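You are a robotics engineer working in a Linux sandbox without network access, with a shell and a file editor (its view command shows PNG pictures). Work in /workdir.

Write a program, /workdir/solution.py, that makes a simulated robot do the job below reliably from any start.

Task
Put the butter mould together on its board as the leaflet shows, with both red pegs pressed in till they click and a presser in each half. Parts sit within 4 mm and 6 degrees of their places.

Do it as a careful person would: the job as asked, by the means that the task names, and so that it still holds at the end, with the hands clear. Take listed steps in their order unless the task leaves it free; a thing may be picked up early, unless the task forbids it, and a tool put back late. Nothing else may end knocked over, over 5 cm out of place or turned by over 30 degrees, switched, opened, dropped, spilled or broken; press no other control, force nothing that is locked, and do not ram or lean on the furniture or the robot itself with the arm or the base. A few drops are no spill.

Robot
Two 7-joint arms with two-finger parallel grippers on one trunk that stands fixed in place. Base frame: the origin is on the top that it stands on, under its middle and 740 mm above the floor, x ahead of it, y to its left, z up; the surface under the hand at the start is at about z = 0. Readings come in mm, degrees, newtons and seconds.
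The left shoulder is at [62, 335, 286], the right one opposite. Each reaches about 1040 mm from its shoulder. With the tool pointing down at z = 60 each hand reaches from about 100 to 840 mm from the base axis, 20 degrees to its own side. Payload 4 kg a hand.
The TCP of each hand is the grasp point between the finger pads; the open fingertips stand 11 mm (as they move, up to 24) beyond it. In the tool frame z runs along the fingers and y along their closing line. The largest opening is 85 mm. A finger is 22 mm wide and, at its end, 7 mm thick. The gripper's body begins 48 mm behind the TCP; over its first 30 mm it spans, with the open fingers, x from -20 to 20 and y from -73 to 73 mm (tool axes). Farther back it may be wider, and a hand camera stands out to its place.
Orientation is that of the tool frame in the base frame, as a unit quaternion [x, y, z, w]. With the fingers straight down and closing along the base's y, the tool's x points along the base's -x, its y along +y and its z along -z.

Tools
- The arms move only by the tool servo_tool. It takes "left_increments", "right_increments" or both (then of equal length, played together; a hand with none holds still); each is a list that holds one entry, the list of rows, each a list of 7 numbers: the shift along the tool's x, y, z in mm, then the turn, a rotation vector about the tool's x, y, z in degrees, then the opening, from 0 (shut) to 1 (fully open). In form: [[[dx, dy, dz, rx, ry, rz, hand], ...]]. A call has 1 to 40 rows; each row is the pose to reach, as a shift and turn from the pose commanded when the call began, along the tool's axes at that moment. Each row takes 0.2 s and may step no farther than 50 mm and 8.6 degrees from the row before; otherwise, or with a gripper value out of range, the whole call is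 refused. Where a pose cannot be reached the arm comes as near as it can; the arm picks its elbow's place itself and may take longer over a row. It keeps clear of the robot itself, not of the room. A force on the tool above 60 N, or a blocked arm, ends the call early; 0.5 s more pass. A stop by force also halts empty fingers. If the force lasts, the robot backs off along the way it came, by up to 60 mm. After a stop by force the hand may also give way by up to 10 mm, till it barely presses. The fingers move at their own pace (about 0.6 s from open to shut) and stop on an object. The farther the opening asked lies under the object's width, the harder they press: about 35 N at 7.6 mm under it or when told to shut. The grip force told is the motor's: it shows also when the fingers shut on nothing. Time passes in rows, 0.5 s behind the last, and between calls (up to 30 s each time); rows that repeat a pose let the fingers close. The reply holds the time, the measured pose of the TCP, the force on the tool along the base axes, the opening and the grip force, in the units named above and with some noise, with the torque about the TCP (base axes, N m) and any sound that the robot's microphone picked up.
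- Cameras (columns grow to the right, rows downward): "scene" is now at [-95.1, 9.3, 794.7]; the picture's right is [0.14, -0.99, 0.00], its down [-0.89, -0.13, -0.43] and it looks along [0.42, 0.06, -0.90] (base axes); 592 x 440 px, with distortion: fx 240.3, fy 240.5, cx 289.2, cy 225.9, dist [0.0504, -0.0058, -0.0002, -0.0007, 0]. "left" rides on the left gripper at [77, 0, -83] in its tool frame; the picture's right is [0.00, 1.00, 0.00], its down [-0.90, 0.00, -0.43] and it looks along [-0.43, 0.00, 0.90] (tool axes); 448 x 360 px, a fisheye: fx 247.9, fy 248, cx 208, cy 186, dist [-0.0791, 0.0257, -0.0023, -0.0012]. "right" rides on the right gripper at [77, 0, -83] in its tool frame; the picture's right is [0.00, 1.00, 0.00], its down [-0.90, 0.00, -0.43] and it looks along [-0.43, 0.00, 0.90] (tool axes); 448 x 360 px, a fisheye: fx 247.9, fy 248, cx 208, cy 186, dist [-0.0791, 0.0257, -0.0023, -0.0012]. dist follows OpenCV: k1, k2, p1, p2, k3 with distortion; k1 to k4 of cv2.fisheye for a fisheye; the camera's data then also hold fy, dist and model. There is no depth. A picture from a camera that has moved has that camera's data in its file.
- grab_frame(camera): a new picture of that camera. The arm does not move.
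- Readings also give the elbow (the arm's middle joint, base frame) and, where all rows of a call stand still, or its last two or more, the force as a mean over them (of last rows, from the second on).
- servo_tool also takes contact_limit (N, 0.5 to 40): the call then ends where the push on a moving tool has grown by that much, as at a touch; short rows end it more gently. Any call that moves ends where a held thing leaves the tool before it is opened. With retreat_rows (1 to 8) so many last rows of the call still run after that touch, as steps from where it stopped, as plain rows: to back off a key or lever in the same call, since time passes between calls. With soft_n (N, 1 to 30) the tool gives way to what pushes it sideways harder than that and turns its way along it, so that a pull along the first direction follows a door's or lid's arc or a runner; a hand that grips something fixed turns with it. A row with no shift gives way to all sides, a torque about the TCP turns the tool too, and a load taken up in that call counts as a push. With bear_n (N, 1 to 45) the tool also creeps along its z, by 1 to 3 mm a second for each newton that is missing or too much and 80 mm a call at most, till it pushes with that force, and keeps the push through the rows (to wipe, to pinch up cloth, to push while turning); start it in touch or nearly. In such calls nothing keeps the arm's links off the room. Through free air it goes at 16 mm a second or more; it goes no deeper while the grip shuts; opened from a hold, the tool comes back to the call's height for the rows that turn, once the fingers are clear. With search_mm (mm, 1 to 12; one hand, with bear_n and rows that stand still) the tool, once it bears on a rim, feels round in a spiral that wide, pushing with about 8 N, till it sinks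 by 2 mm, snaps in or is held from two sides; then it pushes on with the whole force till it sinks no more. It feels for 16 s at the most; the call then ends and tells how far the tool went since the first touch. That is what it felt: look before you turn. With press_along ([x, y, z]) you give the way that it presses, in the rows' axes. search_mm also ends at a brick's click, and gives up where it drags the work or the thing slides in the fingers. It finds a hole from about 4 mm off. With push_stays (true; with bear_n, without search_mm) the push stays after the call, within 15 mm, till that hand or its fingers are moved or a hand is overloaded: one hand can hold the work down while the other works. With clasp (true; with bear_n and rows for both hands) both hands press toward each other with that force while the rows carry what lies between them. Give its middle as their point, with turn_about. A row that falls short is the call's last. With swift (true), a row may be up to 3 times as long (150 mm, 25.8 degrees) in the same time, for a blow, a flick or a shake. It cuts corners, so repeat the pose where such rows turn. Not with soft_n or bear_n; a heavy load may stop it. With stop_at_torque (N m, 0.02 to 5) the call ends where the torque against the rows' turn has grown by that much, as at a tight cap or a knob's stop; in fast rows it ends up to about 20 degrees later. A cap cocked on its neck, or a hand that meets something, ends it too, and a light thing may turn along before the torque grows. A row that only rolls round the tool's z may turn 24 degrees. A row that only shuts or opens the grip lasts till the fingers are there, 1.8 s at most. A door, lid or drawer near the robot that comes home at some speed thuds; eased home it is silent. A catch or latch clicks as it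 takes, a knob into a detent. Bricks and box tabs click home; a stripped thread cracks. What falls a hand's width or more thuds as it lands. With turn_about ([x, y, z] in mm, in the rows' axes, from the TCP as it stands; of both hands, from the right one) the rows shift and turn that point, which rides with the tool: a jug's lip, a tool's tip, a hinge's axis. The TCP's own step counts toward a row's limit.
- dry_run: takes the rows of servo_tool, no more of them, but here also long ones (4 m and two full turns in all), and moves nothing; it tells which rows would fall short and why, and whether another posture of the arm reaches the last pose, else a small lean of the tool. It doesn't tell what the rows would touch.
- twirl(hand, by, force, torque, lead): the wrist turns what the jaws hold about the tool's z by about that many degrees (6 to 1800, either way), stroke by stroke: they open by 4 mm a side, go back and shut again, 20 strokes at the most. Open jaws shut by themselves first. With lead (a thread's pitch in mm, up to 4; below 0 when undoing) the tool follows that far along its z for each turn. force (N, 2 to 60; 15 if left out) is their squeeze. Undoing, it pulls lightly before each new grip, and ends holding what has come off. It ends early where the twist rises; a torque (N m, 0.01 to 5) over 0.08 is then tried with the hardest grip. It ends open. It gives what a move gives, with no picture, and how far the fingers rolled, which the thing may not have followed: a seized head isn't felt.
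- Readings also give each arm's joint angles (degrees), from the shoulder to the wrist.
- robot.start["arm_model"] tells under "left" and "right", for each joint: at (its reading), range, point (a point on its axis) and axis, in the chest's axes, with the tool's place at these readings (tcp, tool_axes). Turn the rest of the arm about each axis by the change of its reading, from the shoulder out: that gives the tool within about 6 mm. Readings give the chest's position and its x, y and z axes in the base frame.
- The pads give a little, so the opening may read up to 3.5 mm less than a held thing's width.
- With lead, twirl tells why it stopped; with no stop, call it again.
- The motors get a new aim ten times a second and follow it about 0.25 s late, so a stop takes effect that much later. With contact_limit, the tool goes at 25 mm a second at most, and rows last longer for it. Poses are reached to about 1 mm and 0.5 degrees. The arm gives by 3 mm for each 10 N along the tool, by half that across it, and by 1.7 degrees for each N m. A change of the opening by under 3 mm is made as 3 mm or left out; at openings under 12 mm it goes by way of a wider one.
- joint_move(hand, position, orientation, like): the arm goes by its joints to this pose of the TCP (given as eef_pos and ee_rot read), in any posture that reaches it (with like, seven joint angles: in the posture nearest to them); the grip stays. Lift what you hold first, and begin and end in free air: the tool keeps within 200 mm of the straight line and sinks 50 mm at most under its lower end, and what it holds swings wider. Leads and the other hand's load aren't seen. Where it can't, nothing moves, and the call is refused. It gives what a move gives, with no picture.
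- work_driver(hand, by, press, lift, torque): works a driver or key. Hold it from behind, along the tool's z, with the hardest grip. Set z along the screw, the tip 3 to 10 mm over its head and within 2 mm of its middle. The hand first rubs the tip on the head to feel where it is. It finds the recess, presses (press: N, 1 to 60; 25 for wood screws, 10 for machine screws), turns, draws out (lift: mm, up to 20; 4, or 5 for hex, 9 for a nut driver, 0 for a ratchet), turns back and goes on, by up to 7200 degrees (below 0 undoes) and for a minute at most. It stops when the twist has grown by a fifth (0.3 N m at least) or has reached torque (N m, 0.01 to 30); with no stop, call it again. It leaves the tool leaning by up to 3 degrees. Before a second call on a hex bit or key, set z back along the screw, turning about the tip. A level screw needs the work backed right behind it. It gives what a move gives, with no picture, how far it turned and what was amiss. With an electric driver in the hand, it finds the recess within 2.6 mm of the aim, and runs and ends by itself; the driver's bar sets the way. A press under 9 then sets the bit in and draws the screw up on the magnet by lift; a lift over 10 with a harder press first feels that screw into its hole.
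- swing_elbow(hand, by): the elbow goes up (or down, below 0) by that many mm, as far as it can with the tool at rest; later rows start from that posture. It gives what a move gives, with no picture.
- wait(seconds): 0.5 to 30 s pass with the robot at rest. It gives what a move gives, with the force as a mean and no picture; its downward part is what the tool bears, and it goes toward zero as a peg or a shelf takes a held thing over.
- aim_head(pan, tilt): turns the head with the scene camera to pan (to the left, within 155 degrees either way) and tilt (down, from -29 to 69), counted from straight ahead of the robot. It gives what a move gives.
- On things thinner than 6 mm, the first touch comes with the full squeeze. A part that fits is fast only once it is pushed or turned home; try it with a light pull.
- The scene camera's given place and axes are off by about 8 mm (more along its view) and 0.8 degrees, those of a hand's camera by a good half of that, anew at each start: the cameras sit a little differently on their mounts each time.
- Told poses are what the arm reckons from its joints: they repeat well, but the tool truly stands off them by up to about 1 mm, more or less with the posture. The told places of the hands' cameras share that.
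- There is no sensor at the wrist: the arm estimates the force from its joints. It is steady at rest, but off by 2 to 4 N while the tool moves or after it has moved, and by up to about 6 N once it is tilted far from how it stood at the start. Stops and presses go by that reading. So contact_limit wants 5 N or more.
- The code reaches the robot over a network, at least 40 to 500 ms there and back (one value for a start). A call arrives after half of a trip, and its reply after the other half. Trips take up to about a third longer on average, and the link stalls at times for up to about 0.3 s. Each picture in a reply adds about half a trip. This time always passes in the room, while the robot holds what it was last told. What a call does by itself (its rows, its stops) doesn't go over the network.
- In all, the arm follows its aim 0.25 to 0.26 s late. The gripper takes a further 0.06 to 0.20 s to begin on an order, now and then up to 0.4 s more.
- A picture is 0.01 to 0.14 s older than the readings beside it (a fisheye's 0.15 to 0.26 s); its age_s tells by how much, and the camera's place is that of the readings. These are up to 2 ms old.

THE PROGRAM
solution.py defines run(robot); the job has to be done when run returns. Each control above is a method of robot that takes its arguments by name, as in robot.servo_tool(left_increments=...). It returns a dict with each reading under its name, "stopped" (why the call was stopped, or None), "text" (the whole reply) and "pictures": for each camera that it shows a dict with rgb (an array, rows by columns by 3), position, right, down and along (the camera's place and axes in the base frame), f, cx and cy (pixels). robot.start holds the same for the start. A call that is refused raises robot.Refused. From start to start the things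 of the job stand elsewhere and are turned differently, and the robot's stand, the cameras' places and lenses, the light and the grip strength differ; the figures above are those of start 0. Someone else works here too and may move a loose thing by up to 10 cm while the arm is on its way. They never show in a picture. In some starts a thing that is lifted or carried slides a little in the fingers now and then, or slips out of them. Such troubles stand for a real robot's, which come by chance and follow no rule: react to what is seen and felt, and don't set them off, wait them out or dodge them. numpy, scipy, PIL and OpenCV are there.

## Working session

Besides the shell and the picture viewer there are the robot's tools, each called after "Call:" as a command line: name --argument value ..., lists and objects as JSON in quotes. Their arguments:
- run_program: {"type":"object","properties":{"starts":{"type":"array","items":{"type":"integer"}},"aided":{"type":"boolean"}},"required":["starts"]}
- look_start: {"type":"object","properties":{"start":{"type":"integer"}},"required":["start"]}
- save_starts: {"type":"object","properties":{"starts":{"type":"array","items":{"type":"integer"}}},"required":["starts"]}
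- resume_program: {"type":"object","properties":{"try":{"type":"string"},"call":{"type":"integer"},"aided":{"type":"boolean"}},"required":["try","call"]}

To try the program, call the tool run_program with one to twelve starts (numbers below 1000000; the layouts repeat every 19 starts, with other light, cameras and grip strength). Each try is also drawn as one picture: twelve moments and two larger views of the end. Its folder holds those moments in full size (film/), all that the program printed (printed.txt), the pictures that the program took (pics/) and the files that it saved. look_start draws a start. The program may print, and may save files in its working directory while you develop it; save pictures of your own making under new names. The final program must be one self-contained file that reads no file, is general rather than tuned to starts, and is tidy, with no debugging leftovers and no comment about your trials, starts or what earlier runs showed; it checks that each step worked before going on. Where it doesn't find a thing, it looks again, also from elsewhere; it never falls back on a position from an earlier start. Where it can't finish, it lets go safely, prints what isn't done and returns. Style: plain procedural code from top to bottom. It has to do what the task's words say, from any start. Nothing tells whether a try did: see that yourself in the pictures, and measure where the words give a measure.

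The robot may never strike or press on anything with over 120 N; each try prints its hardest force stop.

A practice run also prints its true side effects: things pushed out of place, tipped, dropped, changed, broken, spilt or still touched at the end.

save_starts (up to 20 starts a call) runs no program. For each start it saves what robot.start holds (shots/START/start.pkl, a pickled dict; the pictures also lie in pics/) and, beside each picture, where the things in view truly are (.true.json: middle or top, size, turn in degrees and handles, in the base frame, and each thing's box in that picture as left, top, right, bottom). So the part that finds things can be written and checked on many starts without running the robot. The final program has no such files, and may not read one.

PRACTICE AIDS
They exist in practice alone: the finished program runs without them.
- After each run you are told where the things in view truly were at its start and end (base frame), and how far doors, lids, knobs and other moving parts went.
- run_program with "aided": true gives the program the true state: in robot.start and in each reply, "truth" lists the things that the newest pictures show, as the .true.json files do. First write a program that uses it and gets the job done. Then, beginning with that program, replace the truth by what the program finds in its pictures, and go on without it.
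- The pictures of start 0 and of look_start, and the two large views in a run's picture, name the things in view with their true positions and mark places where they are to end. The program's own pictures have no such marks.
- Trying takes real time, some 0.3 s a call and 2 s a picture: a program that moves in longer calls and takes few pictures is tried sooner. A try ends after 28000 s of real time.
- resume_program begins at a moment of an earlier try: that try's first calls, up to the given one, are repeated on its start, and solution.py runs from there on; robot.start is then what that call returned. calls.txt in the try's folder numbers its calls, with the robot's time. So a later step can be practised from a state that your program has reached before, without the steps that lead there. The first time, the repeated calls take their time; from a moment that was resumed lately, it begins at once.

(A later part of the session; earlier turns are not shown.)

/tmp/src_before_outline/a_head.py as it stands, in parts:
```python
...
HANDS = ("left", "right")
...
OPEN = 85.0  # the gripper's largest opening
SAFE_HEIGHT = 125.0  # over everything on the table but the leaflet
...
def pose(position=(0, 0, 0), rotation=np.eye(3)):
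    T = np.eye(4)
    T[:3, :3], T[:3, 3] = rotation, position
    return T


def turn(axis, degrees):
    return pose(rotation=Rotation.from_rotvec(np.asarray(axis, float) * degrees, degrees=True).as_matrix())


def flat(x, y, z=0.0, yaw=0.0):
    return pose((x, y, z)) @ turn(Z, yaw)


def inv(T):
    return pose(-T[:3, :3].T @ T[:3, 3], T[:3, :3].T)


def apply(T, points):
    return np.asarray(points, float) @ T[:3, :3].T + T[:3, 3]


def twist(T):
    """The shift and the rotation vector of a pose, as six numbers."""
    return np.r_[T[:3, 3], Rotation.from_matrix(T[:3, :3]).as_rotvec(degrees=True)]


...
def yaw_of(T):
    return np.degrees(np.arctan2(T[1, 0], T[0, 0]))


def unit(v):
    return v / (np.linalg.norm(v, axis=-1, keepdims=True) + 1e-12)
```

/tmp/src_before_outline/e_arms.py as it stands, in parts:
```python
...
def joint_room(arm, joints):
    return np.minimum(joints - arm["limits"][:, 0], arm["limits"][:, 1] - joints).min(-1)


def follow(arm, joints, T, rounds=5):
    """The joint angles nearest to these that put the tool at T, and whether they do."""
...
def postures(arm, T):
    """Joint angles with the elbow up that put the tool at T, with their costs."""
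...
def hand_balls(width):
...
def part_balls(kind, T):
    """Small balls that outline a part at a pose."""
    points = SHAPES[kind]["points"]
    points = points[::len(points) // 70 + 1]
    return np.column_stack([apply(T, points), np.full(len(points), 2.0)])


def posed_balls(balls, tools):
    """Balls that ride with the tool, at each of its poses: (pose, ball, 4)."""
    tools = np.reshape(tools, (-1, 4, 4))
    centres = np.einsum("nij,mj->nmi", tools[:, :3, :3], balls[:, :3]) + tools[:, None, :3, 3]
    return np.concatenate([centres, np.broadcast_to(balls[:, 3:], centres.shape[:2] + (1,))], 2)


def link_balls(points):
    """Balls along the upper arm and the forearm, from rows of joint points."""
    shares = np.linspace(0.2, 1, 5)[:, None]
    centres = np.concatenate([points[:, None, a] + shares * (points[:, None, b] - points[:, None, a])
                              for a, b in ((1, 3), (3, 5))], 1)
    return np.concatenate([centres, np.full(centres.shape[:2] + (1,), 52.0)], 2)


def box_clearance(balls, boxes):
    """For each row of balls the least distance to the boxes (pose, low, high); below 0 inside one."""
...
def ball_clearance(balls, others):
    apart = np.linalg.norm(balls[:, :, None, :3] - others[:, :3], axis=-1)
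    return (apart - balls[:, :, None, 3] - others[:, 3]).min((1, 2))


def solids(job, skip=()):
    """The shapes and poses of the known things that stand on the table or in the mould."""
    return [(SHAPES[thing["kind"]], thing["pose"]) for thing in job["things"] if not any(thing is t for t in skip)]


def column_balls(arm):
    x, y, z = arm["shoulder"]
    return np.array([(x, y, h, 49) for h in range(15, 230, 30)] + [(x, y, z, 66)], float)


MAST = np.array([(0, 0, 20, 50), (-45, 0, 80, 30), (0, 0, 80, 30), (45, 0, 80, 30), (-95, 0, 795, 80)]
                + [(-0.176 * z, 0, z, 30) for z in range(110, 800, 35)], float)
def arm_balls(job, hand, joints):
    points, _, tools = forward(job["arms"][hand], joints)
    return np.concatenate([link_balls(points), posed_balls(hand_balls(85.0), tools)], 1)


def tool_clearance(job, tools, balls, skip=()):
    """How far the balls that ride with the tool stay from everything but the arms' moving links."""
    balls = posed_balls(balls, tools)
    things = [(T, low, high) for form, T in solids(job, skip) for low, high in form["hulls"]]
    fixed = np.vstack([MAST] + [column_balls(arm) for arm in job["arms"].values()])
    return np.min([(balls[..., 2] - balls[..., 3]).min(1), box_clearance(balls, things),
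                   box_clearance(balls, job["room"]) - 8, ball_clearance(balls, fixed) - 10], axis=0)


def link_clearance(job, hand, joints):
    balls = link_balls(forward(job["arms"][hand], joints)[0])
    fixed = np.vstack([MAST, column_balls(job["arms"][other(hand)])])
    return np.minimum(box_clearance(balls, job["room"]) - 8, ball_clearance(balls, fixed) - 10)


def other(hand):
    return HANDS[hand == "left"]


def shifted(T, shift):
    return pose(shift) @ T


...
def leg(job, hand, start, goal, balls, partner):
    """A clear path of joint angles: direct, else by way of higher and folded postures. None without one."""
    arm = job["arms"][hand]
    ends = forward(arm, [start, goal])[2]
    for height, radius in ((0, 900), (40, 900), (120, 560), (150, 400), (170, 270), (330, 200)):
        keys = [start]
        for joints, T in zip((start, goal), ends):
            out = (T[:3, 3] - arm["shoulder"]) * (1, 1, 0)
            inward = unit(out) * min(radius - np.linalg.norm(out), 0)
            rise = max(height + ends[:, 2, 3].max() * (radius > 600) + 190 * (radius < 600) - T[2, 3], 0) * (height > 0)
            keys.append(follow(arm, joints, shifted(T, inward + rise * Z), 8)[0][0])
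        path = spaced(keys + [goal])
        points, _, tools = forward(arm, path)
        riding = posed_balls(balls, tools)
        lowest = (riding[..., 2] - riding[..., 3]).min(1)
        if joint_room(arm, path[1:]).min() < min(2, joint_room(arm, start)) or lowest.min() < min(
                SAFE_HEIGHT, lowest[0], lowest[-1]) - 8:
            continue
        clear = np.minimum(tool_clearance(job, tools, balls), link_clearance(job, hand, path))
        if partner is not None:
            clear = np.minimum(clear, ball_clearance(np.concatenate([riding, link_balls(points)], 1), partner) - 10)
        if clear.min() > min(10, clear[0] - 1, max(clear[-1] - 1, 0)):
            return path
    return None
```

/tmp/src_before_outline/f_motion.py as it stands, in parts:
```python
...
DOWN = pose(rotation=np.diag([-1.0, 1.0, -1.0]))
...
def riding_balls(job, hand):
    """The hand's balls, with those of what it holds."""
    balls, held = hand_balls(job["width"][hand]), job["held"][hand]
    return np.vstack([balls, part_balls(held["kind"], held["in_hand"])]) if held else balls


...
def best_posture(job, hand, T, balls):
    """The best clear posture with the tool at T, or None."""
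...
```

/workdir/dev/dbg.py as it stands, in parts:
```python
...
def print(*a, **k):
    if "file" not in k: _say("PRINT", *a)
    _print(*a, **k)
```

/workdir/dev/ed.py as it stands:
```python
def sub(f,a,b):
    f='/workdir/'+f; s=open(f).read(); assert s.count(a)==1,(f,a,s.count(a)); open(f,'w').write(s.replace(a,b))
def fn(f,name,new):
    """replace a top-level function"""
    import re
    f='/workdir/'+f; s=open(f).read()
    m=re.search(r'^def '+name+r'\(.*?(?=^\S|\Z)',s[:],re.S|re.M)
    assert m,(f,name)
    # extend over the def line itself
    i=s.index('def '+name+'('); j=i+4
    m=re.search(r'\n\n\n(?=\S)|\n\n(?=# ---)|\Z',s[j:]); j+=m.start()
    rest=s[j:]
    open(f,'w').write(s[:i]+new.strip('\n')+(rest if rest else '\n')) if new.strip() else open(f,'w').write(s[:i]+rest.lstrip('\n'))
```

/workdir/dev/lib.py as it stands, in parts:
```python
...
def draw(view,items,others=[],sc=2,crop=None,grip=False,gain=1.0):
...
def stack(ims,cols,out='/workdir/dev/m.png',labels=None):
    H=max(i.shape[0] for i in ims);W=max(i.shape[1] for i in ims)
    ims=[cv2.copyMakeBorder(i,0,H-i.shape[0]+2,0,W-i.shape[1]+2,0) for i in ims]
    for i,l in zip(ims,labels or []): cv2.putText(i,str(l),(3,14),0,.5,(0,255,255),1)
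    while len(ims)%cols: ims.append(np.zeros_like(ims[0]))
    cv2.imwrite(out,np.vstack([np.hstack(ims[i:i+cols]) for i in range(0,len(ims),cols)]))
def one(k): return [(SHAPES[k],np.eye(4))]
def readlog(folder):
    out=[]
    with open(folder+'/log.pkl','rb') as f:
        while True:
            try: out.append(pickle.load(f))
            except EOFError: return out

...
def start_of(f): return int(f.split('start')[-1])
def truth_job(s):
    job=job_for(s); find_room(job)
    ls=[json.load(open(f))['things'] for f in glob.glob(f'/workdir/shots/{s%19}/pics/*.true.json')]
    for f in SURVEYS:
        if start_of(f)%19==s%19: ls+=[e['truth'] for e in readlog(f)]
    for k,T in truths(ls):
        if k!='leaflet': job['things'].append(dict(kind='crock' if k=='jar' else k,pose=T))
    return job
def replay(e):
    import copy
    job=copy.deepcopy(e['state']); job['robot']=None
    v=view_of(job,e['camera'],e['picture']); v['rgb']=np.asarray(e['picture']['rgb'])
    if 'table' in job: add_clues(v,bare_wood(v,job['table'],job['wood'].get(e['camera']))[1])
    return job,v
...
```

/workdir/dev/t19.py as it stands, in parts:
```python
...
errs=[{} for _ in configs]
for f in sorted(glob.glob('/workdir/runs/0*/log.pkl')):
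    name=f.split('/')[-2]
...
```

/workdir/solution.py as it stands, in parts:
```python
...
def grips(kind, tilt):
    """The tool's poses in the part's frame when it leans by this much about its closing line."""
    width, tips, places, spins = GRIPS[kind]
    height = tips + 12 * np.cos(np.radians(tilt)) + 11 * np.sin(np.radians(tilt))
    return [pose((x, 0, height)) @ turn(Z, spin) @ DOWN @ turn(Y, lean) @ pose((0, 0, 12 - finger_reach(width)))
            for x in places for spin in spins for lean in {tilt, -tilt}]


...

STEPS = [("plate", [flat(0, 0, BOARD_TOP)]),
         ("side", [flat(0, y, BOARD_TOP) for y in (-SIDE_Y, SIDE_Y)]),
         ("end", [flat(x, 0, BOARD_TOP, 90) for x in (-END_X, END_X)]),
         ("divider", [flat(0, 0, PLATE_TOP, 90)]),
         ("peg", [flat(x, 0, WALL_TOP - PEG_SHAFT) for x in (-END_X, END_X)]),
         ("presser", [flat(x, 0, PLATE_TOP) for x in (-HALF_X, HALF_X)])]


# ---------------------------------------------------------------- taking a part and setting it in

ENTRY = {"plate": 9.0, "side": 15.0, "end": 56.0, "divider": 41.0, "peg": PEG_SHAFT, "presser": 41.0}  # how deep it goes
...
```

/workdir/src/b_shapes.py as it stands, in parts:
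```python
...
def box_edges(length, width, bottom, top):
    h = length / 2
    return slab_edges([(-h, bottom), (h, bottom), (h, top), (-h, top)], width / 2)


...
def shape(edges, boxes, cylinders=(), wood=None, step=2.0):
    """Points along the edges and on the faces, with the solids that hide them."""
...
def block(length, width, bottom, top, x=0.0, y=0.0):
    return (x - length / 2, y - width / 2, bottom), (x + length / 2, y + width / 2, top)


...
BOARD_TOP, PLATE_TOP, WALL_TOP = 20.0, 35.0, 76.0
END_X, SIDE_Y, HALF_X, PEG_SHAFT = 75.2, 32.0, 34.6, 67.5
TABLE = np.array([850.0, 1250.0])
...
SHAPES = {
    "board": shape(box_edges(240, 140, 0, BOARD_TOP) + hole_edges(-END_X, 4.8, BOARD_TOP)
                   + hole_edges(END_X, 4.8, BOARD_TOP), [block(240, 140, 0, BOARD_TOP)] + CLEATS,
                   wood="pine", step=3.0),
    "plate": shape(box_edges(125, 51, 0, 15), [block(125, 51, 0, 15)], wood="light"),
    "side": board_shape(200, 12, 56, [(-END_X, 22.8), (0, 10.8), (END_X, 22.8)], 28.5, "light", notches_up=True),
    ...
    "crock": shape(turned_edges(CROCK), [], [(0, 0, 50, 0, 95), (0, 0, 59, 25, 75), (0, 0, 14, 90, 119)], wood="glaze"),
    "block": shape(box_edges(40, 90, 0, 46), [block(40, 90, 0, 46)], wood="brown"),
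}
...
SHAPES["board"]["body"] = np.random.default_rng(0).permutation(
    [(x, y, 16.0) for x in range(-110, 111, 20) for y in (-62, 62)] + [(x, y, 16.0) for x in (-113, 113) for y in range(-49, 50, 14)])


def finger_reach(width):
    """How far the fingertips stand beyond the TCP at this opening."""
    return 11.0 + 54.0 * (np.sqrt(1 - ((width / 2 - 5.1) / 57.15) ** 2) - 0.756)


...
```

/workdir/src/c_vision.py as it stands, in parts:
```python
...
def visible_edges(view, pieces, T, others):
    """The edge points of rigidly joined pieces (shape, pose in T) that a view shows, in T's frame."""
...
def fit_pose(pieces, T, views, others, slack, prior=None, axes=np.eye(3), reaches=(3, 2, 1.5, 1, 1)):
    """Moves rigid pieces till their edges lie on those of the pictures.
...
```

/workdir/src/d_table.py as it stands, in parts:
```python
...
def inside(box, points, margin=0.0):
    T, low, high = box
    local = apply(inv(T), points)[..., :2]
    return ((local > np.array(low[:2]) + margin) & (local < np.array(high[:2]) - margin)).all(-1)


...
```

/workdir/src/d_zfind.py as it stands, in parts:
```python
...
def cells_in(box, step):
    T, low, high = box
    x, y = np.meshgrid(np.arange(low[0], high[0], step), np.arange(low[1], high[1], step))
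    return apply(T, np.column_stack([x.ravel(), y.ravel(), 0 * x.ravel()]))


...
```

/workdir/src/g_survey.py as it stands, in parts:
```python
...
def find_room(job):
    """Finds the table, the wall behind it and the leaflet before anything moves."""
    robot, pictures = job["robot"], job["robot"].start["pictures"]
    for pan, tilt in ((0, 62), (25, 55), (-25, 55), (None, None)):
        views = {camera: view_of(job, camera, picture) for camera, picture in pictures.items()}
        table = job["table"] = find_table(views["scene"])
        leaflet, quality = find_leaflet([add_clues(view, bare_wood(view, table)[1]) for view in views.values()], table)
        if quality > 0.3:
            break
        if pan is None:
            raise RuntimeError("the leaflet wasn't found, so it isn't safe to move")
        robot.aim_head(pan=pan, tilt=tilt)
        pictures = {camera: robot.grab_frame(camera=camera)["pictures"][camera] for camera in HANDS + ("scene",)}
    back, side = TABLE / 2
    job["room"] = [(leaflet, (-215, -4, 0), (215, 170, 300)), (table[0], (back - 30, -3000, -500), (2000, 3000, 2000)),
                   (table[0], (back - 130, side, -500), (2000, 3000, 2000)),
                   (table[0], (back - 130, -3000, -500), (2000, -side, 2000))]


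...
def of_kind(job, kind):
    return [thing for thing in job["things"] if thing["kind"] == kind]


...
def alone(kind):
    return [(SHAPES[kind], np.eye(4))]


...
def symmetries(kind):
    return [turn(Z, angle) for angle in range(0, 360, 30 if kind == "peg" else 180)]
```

```bash
cd /workdir && cat > src/h_plan.py <<'EOF'


# ---------------------------------------------------------------- choosing the grip
# A grip is a dict with the tool's pose in the part's frame, the width between the fingers and a cost.

# To set a part in: its width, the lowest that the fingertips go, where along it they may be, and the
# directions in which they may close (0 is across the part).
GRIPS = {"plate": (51.0, 2.5, (0,), (0, 180)), "side": (12.0, 26.0, (-18, 18), (0, 180)),
         "end": (22.0, 29.0, (0,), (0, 180)), "divider": (10.0, 17.0, (0,), (0, 180)),
         "peg": (18.0, 70.5, (0,), range(0, 360, 30)), "presser": (24.0, 47.0, (0,), range(0, 360, 45))}
# To pick it up however it lies: a point between the pads, their closing line (None on a round piece) and the width.
PINCHES = {
    "plate": [((x, 0, 7.5), Y, 51) for x in (-45, -25, 0, 25, 45)]
    + [((x, y, 7.5), Z, 15) for x in (-48, 48) for y in (-13, 13)],
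    "side": [((x, 0, 28), Z, 56) for x in (-50, -35, -20, 20, 35, 50)]
    + [((x, 0, z), Y, 12) for x in (-50, -22, 22, 50) for z in (12, 44)] + [((x, 0, 15), Y, 12) for x in (-88, 88)],
    "end": [((x, 0, 28), Z, 56) for x in (-46, 46)] + [((x, 0, z), Y, 22) for x in (-45, 45) for z in (12, 44)]
    + [((0, 0, 12), Y, 22)],
    "divider": [((x, 0, 20.5), Z, 41) for x in (-46, 46)] + [((x, 0, z), Y, 10) for x in (-45, 45) for z in (10, 30)]
    + [((0, 0, 10), Y, 10)],
    "peg": [((0, 0, z), None, 8) for z in (10, 25, 40)] + [((0, 0, 77), None, 18)],
    "presser": [((0, y, 6), X, 57) for y in (-13, 0, 13)] + [((x, 0, 6), Y, 50) for x in (-16, 0, 16)]
    + [((x, y, 6), Z, 12) for x, y in ((-21, 0), (21, 0), (0, -19), (0, 19))] + [((0, 0, 56), None, 24)],
}
LEANS = (0, 14, -14, 27, -27, 38, -38)
SPARE = 16.0  # how much wider than a part the fingers open


def grip_at(tips, closing, up, lean, width, cost=0.0):
    """The grip whose fingers come down as far as the point tips, leaning about their closing line."""
    height = 12 * np.cos(np.radians(lean)) + 11 * np.sin(np.radians(abs(lean)))
    frame = pose(tips + height * up, np.column_stack([np.cross(closing, up), closing, up]))
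    return dict(pose=frame @ DOWN @ turn(Y, lean) @ pose((0, 0, 12 - finger_reach(width))), width=width,
                cost=cost + 0.7 * abs(lean))


def seating_grips(kind):
    width, tips, places, spins = GRIPS[kind]
    return [grip_at(x * X + tips * Z, turn(Z, spin)[:3, 1], Z, lean, width) for lean in LEANS for x in places for spin in spins]


def pressing_grips():
    """The shut fingertips, or their lower edge, on a peg's head."""
    return [dict(pose=flat(0, 0, SHAPES["peg"]["high"][2], spin) @ DOWN @ turn(Y, lean)
                 @ pose((9 * np.sign(lean), 0, -finger_reach(0))), width=0.0, cost=1.5 * abs(lean))
            for lean in LEANS for spin in range(0, 360, 30)]


def way_up(tool):
    """The shift for each mm of rise that doesn't move the fingers along their closing line."""
    up = Z - tool[:3, 1] * tool[2, 1]
    return up / max(up[2], 0.01)


def pinches(job, thing):
    """The grips that come from above to a thing as it lies, each as deep as there is room."""
    T, form, found = thing["pose"], SHAPES[thing["kind"]], []
    for point, line, width in PINCHES[thing["kind"]]:
        line = unit(np.cross(Z, T[2, :3] + 1e-6 * X)) if line is None else line
        up = unit(T[2, :3] - line * (line @ T[2, :3]))
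        for closing, lean in [(way * line, lean) for way in (-1, 1) for lean in LEANS if abs(line @ T[2, :3]) < 0.8]:
            for depth in (12, 9, 6.5, 4.5, 3, 2):
                grip = grip_at(point - depth * up, closing, up, lean, width, 17 - depth + 30 * abs(line @ T[2, :3]))
                tools, balls = [T @ shifted(grip["pose"], rise * up) for rise in (0, 12, 25, 45)], hand_balls(width + SPARE)
                if box_clearance(posed_balls(balls, tools), [(T, *hull) for hull in form["hulls"]]).min() > 1 \
                        and tool_clearance(job, tools[0], np.vstack([balls, hand_balls(width)]), [thing])[0] > 1.5:
                    found.append(grip)
                    break
    return found


def access(job, hand, kind, T, grip, skip=(), least=1.5):
    """How the hand comes down to hold a part that is at T: a dict with the cost, the pose over it
    and the postures there and at the part. None if it can't."""
    arm, tool, width = job["arms"][hand], T @ grip["pose"], grip["width"]
    joints, cost = postures(arm, tool) if tool[2, 2] < -0.55 else ([], [])
    if not len(joints):
        return None
    load, balls = part_balls(kind, inv(grip["pose"])), np.vstack([hand_balls(width), hand_balls(width + SPARE)])
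    rise = SAFE_HEIGHT + 5 - lowest(posed_balls(np.vstack([load, balls]), tool))[0]
    tools = np.array([shifted(tool, height * way_up(tool)) for height in (0, 10, 25, 50, 80, rise)])
    clear = tool_clearance(job, tools, balls, skip)
    if clear.min() < least or min(clear[-1], tool_clearance(job, tools[-1], load, skip)[0]) < 4:
        return None
    above, reached = follow(arm, joints, tools[-1], 8)
    room = np.minimum(link_clearance(job, hand, joints), link_clearance(job, hand, above))
    cost = cost + 2 * np.maximum(12 - joint_room(arm, above), 0) + np.maximum(40 - np.minimum(joints, above)[:, 3], 0)
    cost = np.where(reached & (room > 10) & (joint_room(arm, above) > 3), cost + 2 * max(9 - clear.min(), 0), np.inf)
    best = cost.argmin()
    return dict(cost=cost[best], over=tools[-1], above=above[best], below=joints[best]) if cost[best] < np.inf else None


def delivery(job, hand, kind, targets, grip, skip=()):
    """The access to the target that is easiest to come to with this grip, with that target; its cost is infinite without one."""
    best, now = dict(cost=np.inf), job["joints"][hand][6] if job["held"][hand] else 0.0
    for T in targets if (targets[0] @ grip["pose"])[2, 2] < -0.7 else []:
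        way = access(job, hand, kind, T, grip, skip, -4.0 if job["held"][hand] else 1.5)
        if way:
            best = min(best, dict(way, target=T, cost=way["cost"] + 0.02 * abs(way["above"][6] - now)), key=cost_of)
    return best


def cost_of(option):
    return option["cost"]


def best_plan(job, thing, grips, onward=lambda hand, grip: 0.0):
    """The access to a thing, with its hand and grip, that costs least, counting what it costs to go on from there."""
    best = dict(cost=np.inf)
    for grip in sorted(grips, key=cost_of):
        for hand in HANDS:
            way = grip["cost"] + 4 < best["cost"] and access(job, hand, thing["kind"], thing["pose"], grip, [thing])
            if way and grip["cost"] + way["cost"] + 1 < best["cost"]:
                best = min(best, dict(way, thing=thing, hand=hand, grip=grip,
                                      cost=grip["cost"] + way["cost"] + onward(hand, grip)), key=cost_of)
    return best


def direct_plan(job, thing, targets):
    return best_plan(job, thing, seating_grips(thing["kind"]),
                     lambda hand, grip: delivery(job, hand, thing["kind"], targets, grip, [thing])["cost"])


def takers(job, hand, kind, targets, skip=()):
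    """The grips with which this hand may take a part over, at a high cost if it then can't bring it to a target."""
    return [dict(grip, cost=grip["cost"] + min(delivery(job, hand, kind, targets, grip, skip)["cost"], ROUNDABOUT))
            for grip in seating_grips(kind)]


def beside(grip, others):
    """Those of the other grips that leave room for a hand with this one, the best first."""
    swept = lambda grip: posed_balls(hand_balls(grip["width"] + SPARE),
                                     [grip["pose"] @ pose(-back * Z) for back in (0, 30)]).reshape(1, -1, 4)
    rooms = [ball_clearance(swept(second), swept(grip)[0])[0] for second in others]
    return sorted([dict(second, cost=second["cost"] + 4 * max(25 - room, 0)) for second, room in zip(others, rooms)
                   if room > 5], key=cost_of)


ROUNDABOUT = 200.0


def fallen_plan(job, thing, targets):
    """A plan that picks a thing up anyhow, so that it can be brought to a target or else given to the other hand."""
    kind = thing["kind"]
    seconds = {hand: takers(job, other(hand), kind, targets, [thing]) for hand in HANDS}
    return best_plan(job, thing, seating_grips(kind) + pinches(job, thing), lambda hand, grip: min(
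        [delivery(job, hand, kind, targets, grip, [thing])["cost"]] + [50 + second["cost"] for second in beside(grip, seconds[hand])]))


def meeting(job, grips):
    """Where a part can be held so that each hand has its grip on it. Gives the part's pose, and each
    arm's postures there and drawn back; None without such a place."""
    tools = [grips[hand]["pose"] for hand in HANDS]
    wrists, middle = [apply(T, -250 * Z) for T in tools], (tools[0] + tools[1])[:3, 3] / 2
    across = unit(wrists[0] - wrists[1])
    ahead = unit(np.cross(across, (wrists[0] + wrists[1]) / 2 - middle + (0.1, 0.2, 0.3)))
    frame = pose(middle, np.column_stack([ahead, across, np.cross(ahead, across)]))
    board = of_kind(job, "board")[0]["pose"][:2, 3]
    spots = [(x, y, z, yaw, pitch) for x in (250, 330, 410, 490) for y in (-160, -80, 0, 80, 160) for z in (190, 240, 300, 380)
             for yaw in (0, -30, 30) for pitch in (0, -30, -60, -90, 30, 90, 180)]
    spots.sort(key=lambda s: s[2] + 0.3 * abs(s[0] - 370) + 0.3 * abs(s[1]) + abs(s[3]) + 0.7 * abs(s[4])
               + max(200 - np.hypot(*(board - s[:2])), 0))
    for x, y, z, yaw, pitch in spots[:900]:
        T, goals = flat(x, y, z, yaw) @ turn(Y, pitch) @ inv(frame), {}
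        for hand in HANDS:
            tool, balls = T @ grips[hand]["pose"], riding_balls(job, hand)
            there = best_posture(job, hand, tool, balls) if lowest(posed_balls(balls, tool))[0] > SAFE_HEIGHT - 10 else None
            if there is not None:
                back, reached = follow(job["arms"][hand], there, tool @ pose(-DRAWN_BACK * Z), 8)
                if reached[0] and joint_room(job["arms"][hand], np.vstack([there, back])).min() > 8 \
                        and best_posture(job, hand, tool @ pose(-DRAWN_BACK * Z), hand_balls(OPEN)) is not None:
                    goals[hand] = there, back[0]
            if hand not in goals:
                break
        else:
            left, right = [arm_balls(job, hand, goals[hand][0]) for hand in HANDS]
            if min(ball_clearance(left[:, :10], right[0]), ball_clearance(right[:, :10], left[0])) > 30:
                return T, goals
    return None


DRAWN_BACK = 75.0


def free_spots(job, kind):
    """Clear places on the table, those nearest to the middle first."""
    cells = cells_in(job["table"], 30.0)
    balls = np.column_stack([cells + 10 * Z, np.full(len(cells), SHAPES[kind]["radius"] + 15)])[:, None]
    boxes = job["room"] + [(T, form["low"], form["high"]) for form, T in solids(job)]
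    fixed = np.vstack([MAST] + [column_balls(arm) for arm in job["arms"].values()])
    cells = cells[(box_clearance(balls, boxes) > 0) & (ball_clearance(balls, fixed) > 20) & inside(job["table"], cells, 130)]
    return cells[np.argsort(np.linalg.norm(cells - (300, 0, 0), axis=1))][:90:3]
EOF
cat > /tmp/e.py <<'EOF'
exec(open('/workdir/dev/ed.py').read())
f='src/e_arms.py'
sub(f,'''def link_balls(points):''','''def lowest(balls):
    return (balls[..., 2] - balls[..., 3]).min(1)


def link_balls(points):''')
sub(f,'np.min([(balls[..., 2] - balls[..., 3]).min(1), box','np.min([lowest(balls), box')
sub(f,'''        lowest = (riding[..., 2] - riding[..., 3]).min(1)
        if joint_room(arm, path[1:]).min() < min(2, joint_room(arm, start)) or lowest.min() < min(
                SAFE_HEIGHT, lowest[0], lowest[-1]) - 8:''','''        low = lowest(riding)
        if joint_room(arm, path[1:]).min() < min(2, joint_room(arm, start)) or low.min() < min(SAFE_HEIGHT, low[0], low[-1]) - 8:''')
f='src/b_shapes.py'
sub(f,'''def finger_reach(width):''','''STEPS = [("plate", [flat(0, 0, BOARD_TOP)]),
         ("side", [flat(0, y, BOARD_TOP) for y in (-SIDE_Y, SIDE_Y)]),
         ("end", [flat(x, 0, BOARD_TOP, 90) for x in (-END_X, END_X)]),
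         ("divider", [flat(0, 0, PLATE_TOP, 90)]),
         ("peg", [flat(x, 0, WALL_TOP - PEG_SHAFT) for x in (-END_X, END_X)]),
         ("presser", [flat(x, 0, PLATE_TOP) for x in (-HALF_X, HALF_X)])]
ENTRY = {"plate": 9.0, "side": 15.0, "end": 56.0, "divider": 41.0, "peg": PEG_SHAFT, "presser": 41.0}  # how deep each goes in


def finger_reach(width):''')
sub(f,'''for y in range(-49, 50, 14)])


STEPS''','''for y in range(-49, 50, 14)])

# The leaflet's steps, with the places of their parts on the board.
STEPS''')
EOF
python /tmp/e.py; cat dev/t12.py; cat > dev/t20.py <<'EOF'
exec(open('/workdir/dev/lib.py').read())
for s in map(int,sys.argv[1:]):
    job=truth_job(s); board=of_kind(job,'board')
    if not board: print(s,'no board'); continue
    board=board[0]; out=[]
    for kind,places in STEPS:
        for place in places:
            targets=[board['pose']@place@S for S in symmetries(kind)]
            cands=[t for t in of_kind(job,kind) if 'place' not in t]
            if not cands: out.append(kind+':?'); continue
            t=time.time(); p=min([direct_plan(job,c,targets) for c in cands],key=cost_of); tag=''
            if p['cost']==np.inf: p=min([fallen_plan(job,c,targets) for c in cands],key=cost_of); tag='*'
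            both=''.join(h[0] for h in HANDS if any(delivery(job,h,kind,targets,g,cands)['cost']<np.inf for g in seating_grips(kind)))
            th=p.get('thing',cands[0]); th.update(place=place,pose=board['pose']@place)
            out.append(f"{kind[:3]}{tag}:{p.get('hand','-')[0]}{p['cost']:.0f}({both})")
    print(s,board['pose'][:2,3],' '.join(out),flush=True)
EOF
(timeout 550 python dev/t20.py 0 1 2 3 4 5 6 7 8 9 > /tmp/a.txt 2>&1 &  timeout 550 python dev/t20.py 10 11 12 13 14 15 16 17 18 > /tmp/b.txt 2>&1; wait); cat /tmp/a.txt /tmp/b.txt
```

```text
exec(open('/workdir/dev/lib.py').read())
for s in range(int(sys.argv[1]),int(sys.argv[2])):
    job=truth_job(s); B=of_kind(job,'board')[0]['pose']; t=time.time(); out=[]
    for kind,places in STEPS:
        for place in places:
            loose=[x for x in of_kind(job,kind) if 'place' not in x]
            if not loose: out.append(kind+'?'); job['things'].append(dict(kind=kind,pose=B@place,place=place)); continue
            th=loose[0]; p=plan_for(job,th,[B@place@S for S in symmetries(kind)])
            if p is None: out.append(kind+' NONE')
            else: out.append(f"{kind[:3]}{p['hand'][0].upper()}{np.degrees(np.arccos(-p['grip'][2,2])):.0f}/{p['cost']:.0f}{'RELAY' if 'spot' in p else ''}")
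            th.update(pose=B@place,place=place)
    print(s,round(time.time()-t),' '.join(out),flush=True)
0 [184. 118.] pla:r27(lr) sid:r0(lr) sid:r0(lr) end:l3(lr) end:l73(lr) div:r10(lr) peg:l21(lr) peg:l26(lr) pre:r3(lr) pre:l14(lr)
1 [303. 385.] pla:l35(l) sid:l12(l) sid:l24(l) end:l1(lr) end:l33(lr) div:r24(lr) peg:l12(lr) peg:l29(lr) pre:l3(lr) pre:r39(lr)
2 [177.  97.] pla:r27(lr) sid:l9(lr) sid:l2(lr) end:r13(lr) end:l2(lr) div:l19(lr) peg:r21(lr) peg:r29(lr) pre:r3(lr) pre:l3(lr)
3 [226. 210.] pla:r27(lr) sid:r8(lr) sid:l16(lr) end:r9(lr) end:l13(lr) div:l24(lr) peg:r13(lr) peg:r21(lr) pre:r3(lr) pre:l24(lr)
4 [206. 155.] pla:r27(lr) sid:l11(lr) sid:l13(lr) end:r1(lr) end:l12(lr) div:l28(lr) peg:r12(lr) peg:r19(lr) pre:r3(lr) pre:r3(lr)
5 [252. -68.] pla*:-inf(lr) sid:l6(lr) sid:l12(lr) end:r0(lr) end:l1(lr) div:r43(lr) peg:r12(lr) peg:r13(lr) pre:r4(lr) pre:r4(lr)
6 [222. 225.] pla:r27(lr) sid:r5(lr) sid:l18(lr) end:l24(lr) end:l13(lr) div:l29(lr) peg:l30(lr) peg:r45(lr) pre:r3(lr) pre:r17(lr)
7 [222.   1.] pla:l27(lr) sid:r1(lr) sid:l4(lr) end:r1(lr) end:r14(lr) div:l20(lr) peg:r21(lr) peg:r21(lr) pre:r3(lr) pre:r4(lr)
8 [185.  58.] pla:r27(lr) sid:l1(lr) sid:l3(lr) end:l1(lr) end:l13(lr) div:l18(lr) peg:r12(lr) peg:r21(lr) pre:r3(lr) pre:r3(lr)
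9 [268. 284.] pla:r34(lr) sid:r1(lr) sid:r0(lr) end:l12(l) end:l21(lr) div:r10(lr) peg:l21(lr) peg:l21(lr) pre:r13(lr) pre:r16(lr)
10 [224. 250.] pla:r27(lr) sid:r3(lr) sid:r1(lr) end:l26(lr) end:r34(lr) div:r23(lr) peg:l30(lr) peg:l30(lr) pre:r3(lr) pre:r21(lr)
11 [278. 250.] pla:l34(lr) sid:r2(lr) sid:r2(lr) end:l2(lr) end:l49(lr) div:r8(lr) peg:l12(lr) peg:l30(lr) pre:r4(lr) pre:r13(lr)
12 [196. 135.] pla:r27(lr) sid:r0(lr) sid:r0(lr) end:r13(lr) end:l5(lr) div:l18(lr) peg:r21(lr) peg:r24(lr) pre:r3(lr) pre:l12(lr)
13 [223. -43.] pla:r27(lr) sid:r7(lr) sid:r13(lr) end:r1(lr) end:r16(lr) div:r29(lr) peg:r21(lr) peg:? pre:l3(lr) pre:r3(lr)
14 [178.  97.] pla:r27(lr) sid:l10(lr) sid:l4(lr) end:r22(lr) end:l30(lr) div:l14(lr) peg:r22(lr) peg:r29(lr) pre:r3(lr) pre:r9(lr)
15 [245. 247.] pla:l46(lr) sid:r0(lr) sid:r0(lr) end:l24(lr) end:? div:l21(lr) peg:r21(lr) peg:r8(lr) pre:r6(lr) pre:l17(lr)
16 [218. 201.] pla:r28(lr) sid:r1(lr) sid:r12(lr) end:r19(lr) end:l50(lr) div:r26(lr) peg:r21(lr) peg:l21(lr) pre:r4(lr) pre:r26(lr)
17 [193. 133.] pla:r27(lr) sid:l9(lr) sid:l11(lr) end:l19(lr) end:l26(lr) div:l19(lr) peg:l21(lr) peg:l30(lr) pre:r3(lr) pre:r13(lr)
18 [156. 125.] pla:r27(lr) sid:r11(lr) sid:l16(lr) end:r17(lr) end:l12(lr) div:l24(lr) peg:r21(lr) peg:l21(lr) pre:r3(lr) pre:r3(lr)
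```

```bash
cd /workdir && cat > /tmp/t.py <<'EOF'
exec(open('/workdir/dev/lib.py').read())
job=truth_job(5)
for t in job['things']: print(t['kind'],t['pose'][:3,3],round(yaw_of(t['pose'])))
print([ (b[0][:3,3],yaw_of(b[0])) for b in job['room'][:2]])
print([t for t in json.load(open('/workdir/shots/5/pics/000_scene.true.json'))['things'] if t['name'] in('leaflet','carved plate')])
p=of_kind(job,'plate')[0]; print(apply(inv(job['room'][0][0]),apply(p['pose'],[(x,y,0) for x in (-62,62) for y in (-25,25)])))
L=readlog('/workdir/runs/006_start5')
print(len(L))
ims=[np.asarray(e['picture']['rgb'])[:,:,::-1].copy() for e in L if e['camera']!='scene'][:6]
stack([cv2.imread('/workdir/shots/5/pics/000_scene.png')]+ims[:5],3)
EOF
python /tmp/t.py
```

```text
board [252. -68.   0.] -40
plate [ 485. -276.    0.] 86
side [ 264. -345.    8.] -53
end [389. 234.   0.] 5
presser [ 423. -571.    0.] 37
side [ 306. -313.    8.] -53
end [132. 170.   0.] 135
presser [ 262. -704.    0.] 112
divider [ 223. -376.    8.] -53
peg [ 280. -501.    6.] -85
peg [ 330. -497.    6.] -85
block [ 305. -499.    0.] -85
rack [ 264. -345.    0.] -53
crock [ 620. -620.    0.] -90
crock [620. 220.   0.] -90
[(array([ 532.05, -112.73,    3.  ]), np.float64(-92.0)), (array([ 353.44, -193.86,    0.  ]), np.float64(1.0))]
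[{'name': 'carved plate', 'centre': [485.0, -276.0, 8.0], 'size': [125.0, 51.0, 15.0], 'yaw': 86.0, 'tilt': 0, 'foot_top_z': [0.0, 15.0], 'box': [273, 154, 309, 175]}, {'name': 'leaflet', 'centre': [635.0, -117.0, 133.0], 'size': [420.0, 193.0, 265.0], 'yaw': -91.0, 'tilt': 0, 'foot_top_z': [0.0, 265.0], 'box': [147, 58, 298, 185]}]
[[227.65 -15.12 -11.07]
 [225.9  -59.65 -33.76]
 [103.72 -11.27  -9.11]
 [101.98 -55.79 -31.79]]
10
```

View /workdir/dev/m.png

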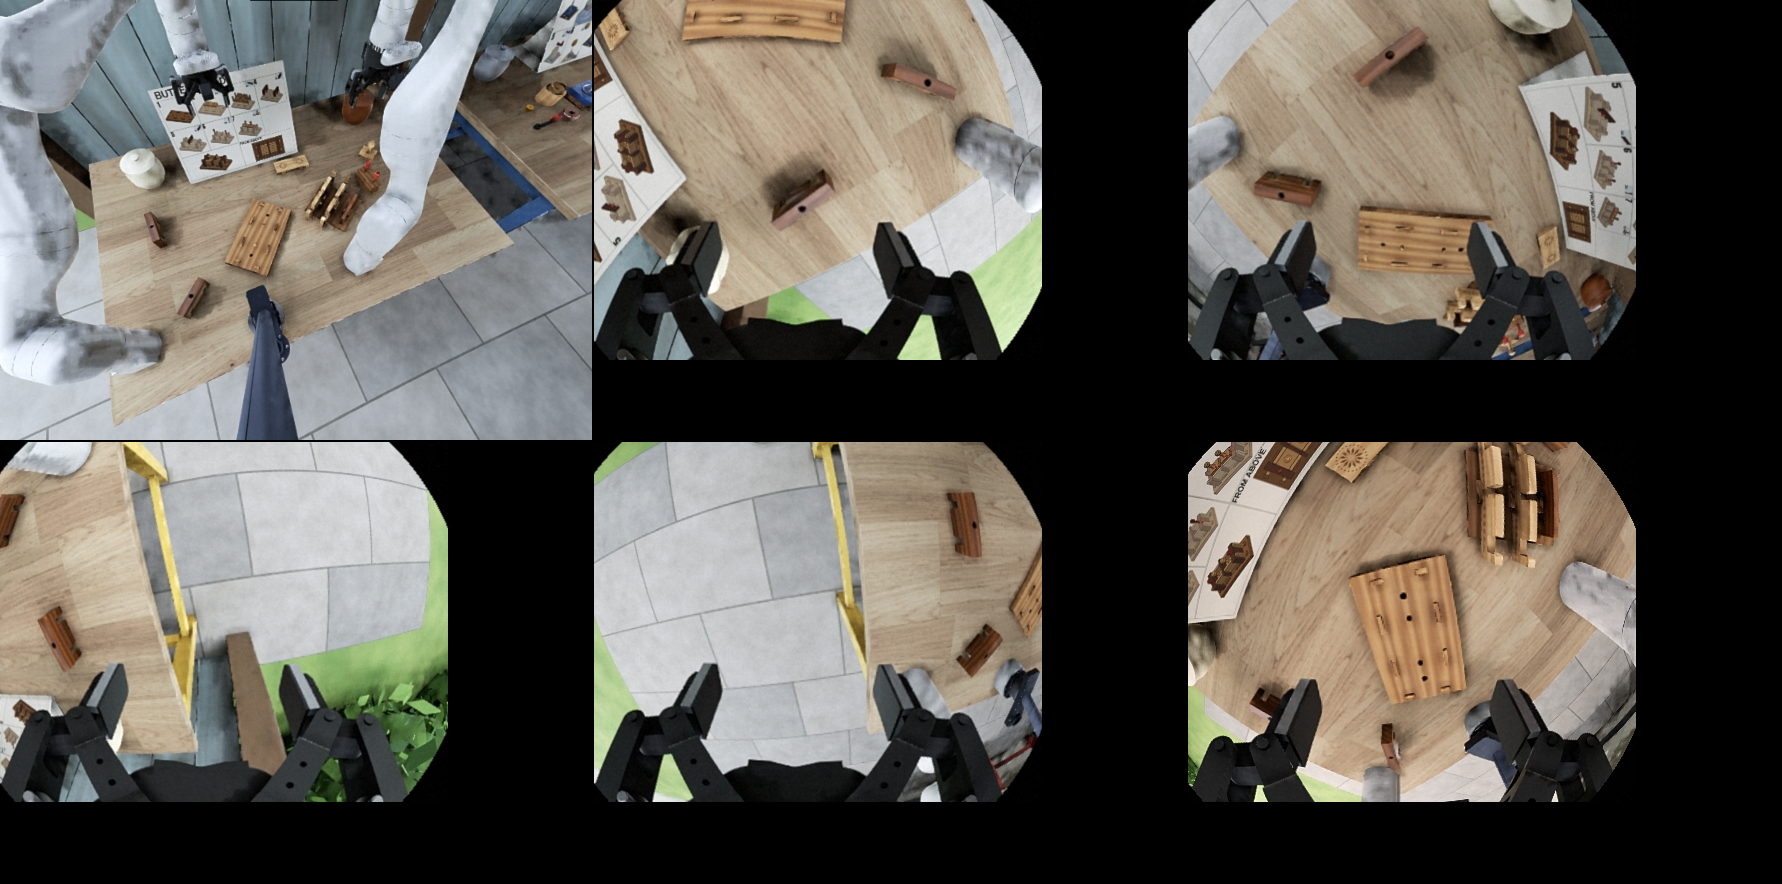

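```bash
cd /workdir && cat > /tmp/e.py <<'EOF'
exec(open('/workdir/dev/ed.py').read())
sub('src/b_shapes.py','''    "block": shape(''','''    "leaflet": shape(box_edges(420, 0.2, 0, 297), [block(420, 0.2, 0, 297)], step=5.0),
    "block": shape(''')
sub('src/e_arms.py','''box_clearance(balls, job["room"]) - 8, ball_clearance(balls, fixed) - 10], axis=0)''','''box_clearance(balls, job["room"]), ball_clearance(balls, fixed) - 10], axis=0)''')
sub('src/e_arms.py','''np.minimum(box_clearance(balls, job["room"]) - 8,''','''np.minimum(box_clearance(balls, job["room"]) - 5,''')
sub('src/g_survey.py','''    back, side = TABLE / 2
    job["room"] = [(leaflet, (-215, -4, 0), (215, 170, 300)), (table[0], (back - 30, -3000, -500), (2000, 3000, 2000)),
                   (table[0], (back - 130, side, -500), (2000, 3000, 2000)),
                   (table[0], (back - 130, -3000, -500), (2000, -side, 2000))]
''','''    back, side = TABLE / 2 - 8
    job["room"] = [(leaflet, (-223, -12, -8), (223, 178, 308)), (table[0], (back - 30, -3000, -500), (2000, 3000, 2000)),
                   (table[0], (back - 130, side, -500), (2000, 3000, 2000)),
                   (table[0], (back - 130, -3000, -500), (2000, -side, 2000))]


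def measure_leaflet(job, views):
    """Where close views confirm the leaflet's edges, the hands may come nearer to it."""
    leaflet, quality = fit_pose(alone("leaflet"), job["room"][0][0], views, solids(job), np.array([20, 20, 0.3, 0.1, 0.1, 3]),
                                reaches=(10, 7, 4, 3, 2, 1.5))
    if quality > 0.5:
        job["room"][0] = (leaflet, (-215, -3, -8), (215, 178, 305))
''')
sub('src/h_plan.py','SPARE = 16.0','SPARE = 12.0')
EOF
python /tmp/e.py; cat > /tmp/t.py <<'EOF'
exec(open('/workdir/dev/lib.py').read())
ims=[]
for f in sorted(glob.glob('/workdir/runs/0*/log.pkl')):
    name=f.split('/')[-2]
    if name[:3] not in '009,010,013': continue
    L=readlog(f[:-8]); first=next(i for i,e in enumerate(L) if 'take' in e['stack'])
    job,_=replay(L[first]); views=[]
    for e in L[:first]:
        if e['camera']=='scene': continue
        e['state']['mount']=job['mount']; e['state']['wood']=job['wood']; e['state']['table']=job['table']; views.append(replay(e)[1])
    t=[t for t in json.load(open(f'/workdir/shots/{start_of(name)%19}/pics/000_scene.true.json'))['things'] if t['name']=='leaflet'][0]
    F=flat(*t['centre'][:2],0,t['yaw'])@pose((0,-96.5,0))@turn(X,-27)
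    T,q=fit_pose(alone("leaflet"), job["room"][0][0], views, solids(job), np.array([20, 20, 0.3, 0.1, 0.1, 3]),reaches=(10, 7, 4, 3, 2, 1.5))
    print(name,twist(inv(F)@job['room'][0][0]),twist(inv(F)@T),round(q,2))
    if not ims:
        vs=sorted(views,key=lambda v:-len(visible_edges(v,alone('leaflet'),T,[])['points']))[:3]
        ims=[draw(v,[(alone('leaflet'),T)],sc=1.4) for v in vs]
stack(ims,3)
EOF
python /tmp/t.py
```

```text
009_start2 [-1.82 -8.03 -0.72  0.   -0.91  1.78] [-0.01 -2.16  2.09 -0.02  0.21 -0.43] 0.74
009_start3 [-3.74 -2.22  2.23  0.    0.45 -0.89] [ 0.7  -0.77  2.94 -0.04 -0.26  0.25] 0.77
009_start4 [ 2.39 -1.79  2.46 -0.   -0.91  1.78] [-0.31 -1.11  2.78 -0.03 -0.12  0.12] 0.69
010_start3 [-3.74 -2.22  2.23  0.    0.45 -0.89] [ 0.67 -1.08  2.72 -0.03 -0.29  0.36] 0.79
010_start4 [ 2.39 -1.79  2.46 -0.   -0.91  1.78] [-0.35 -0.81  2.93 -0.03 -0.1   0.08] 0.72
010_start6 [ 0.55 -0.6   3.06 -0.    0.91 -1.78] [ 1.45 -0.89  3.19 -0.07 -0.07  0.36] 0.76
013_start2 [-1.82 -8.03 -0.72  0.   -0.91  1.78] [-0.05 -1.91  2.03 -0.    0.23 -0.4 ] 0.7
013_start7 [ 7.38 -1.63  2.54 -0.   -0.91  1.78] [ 0.23 -0.33  2.92 -0.03 -0.18  0.31] 0.63
```

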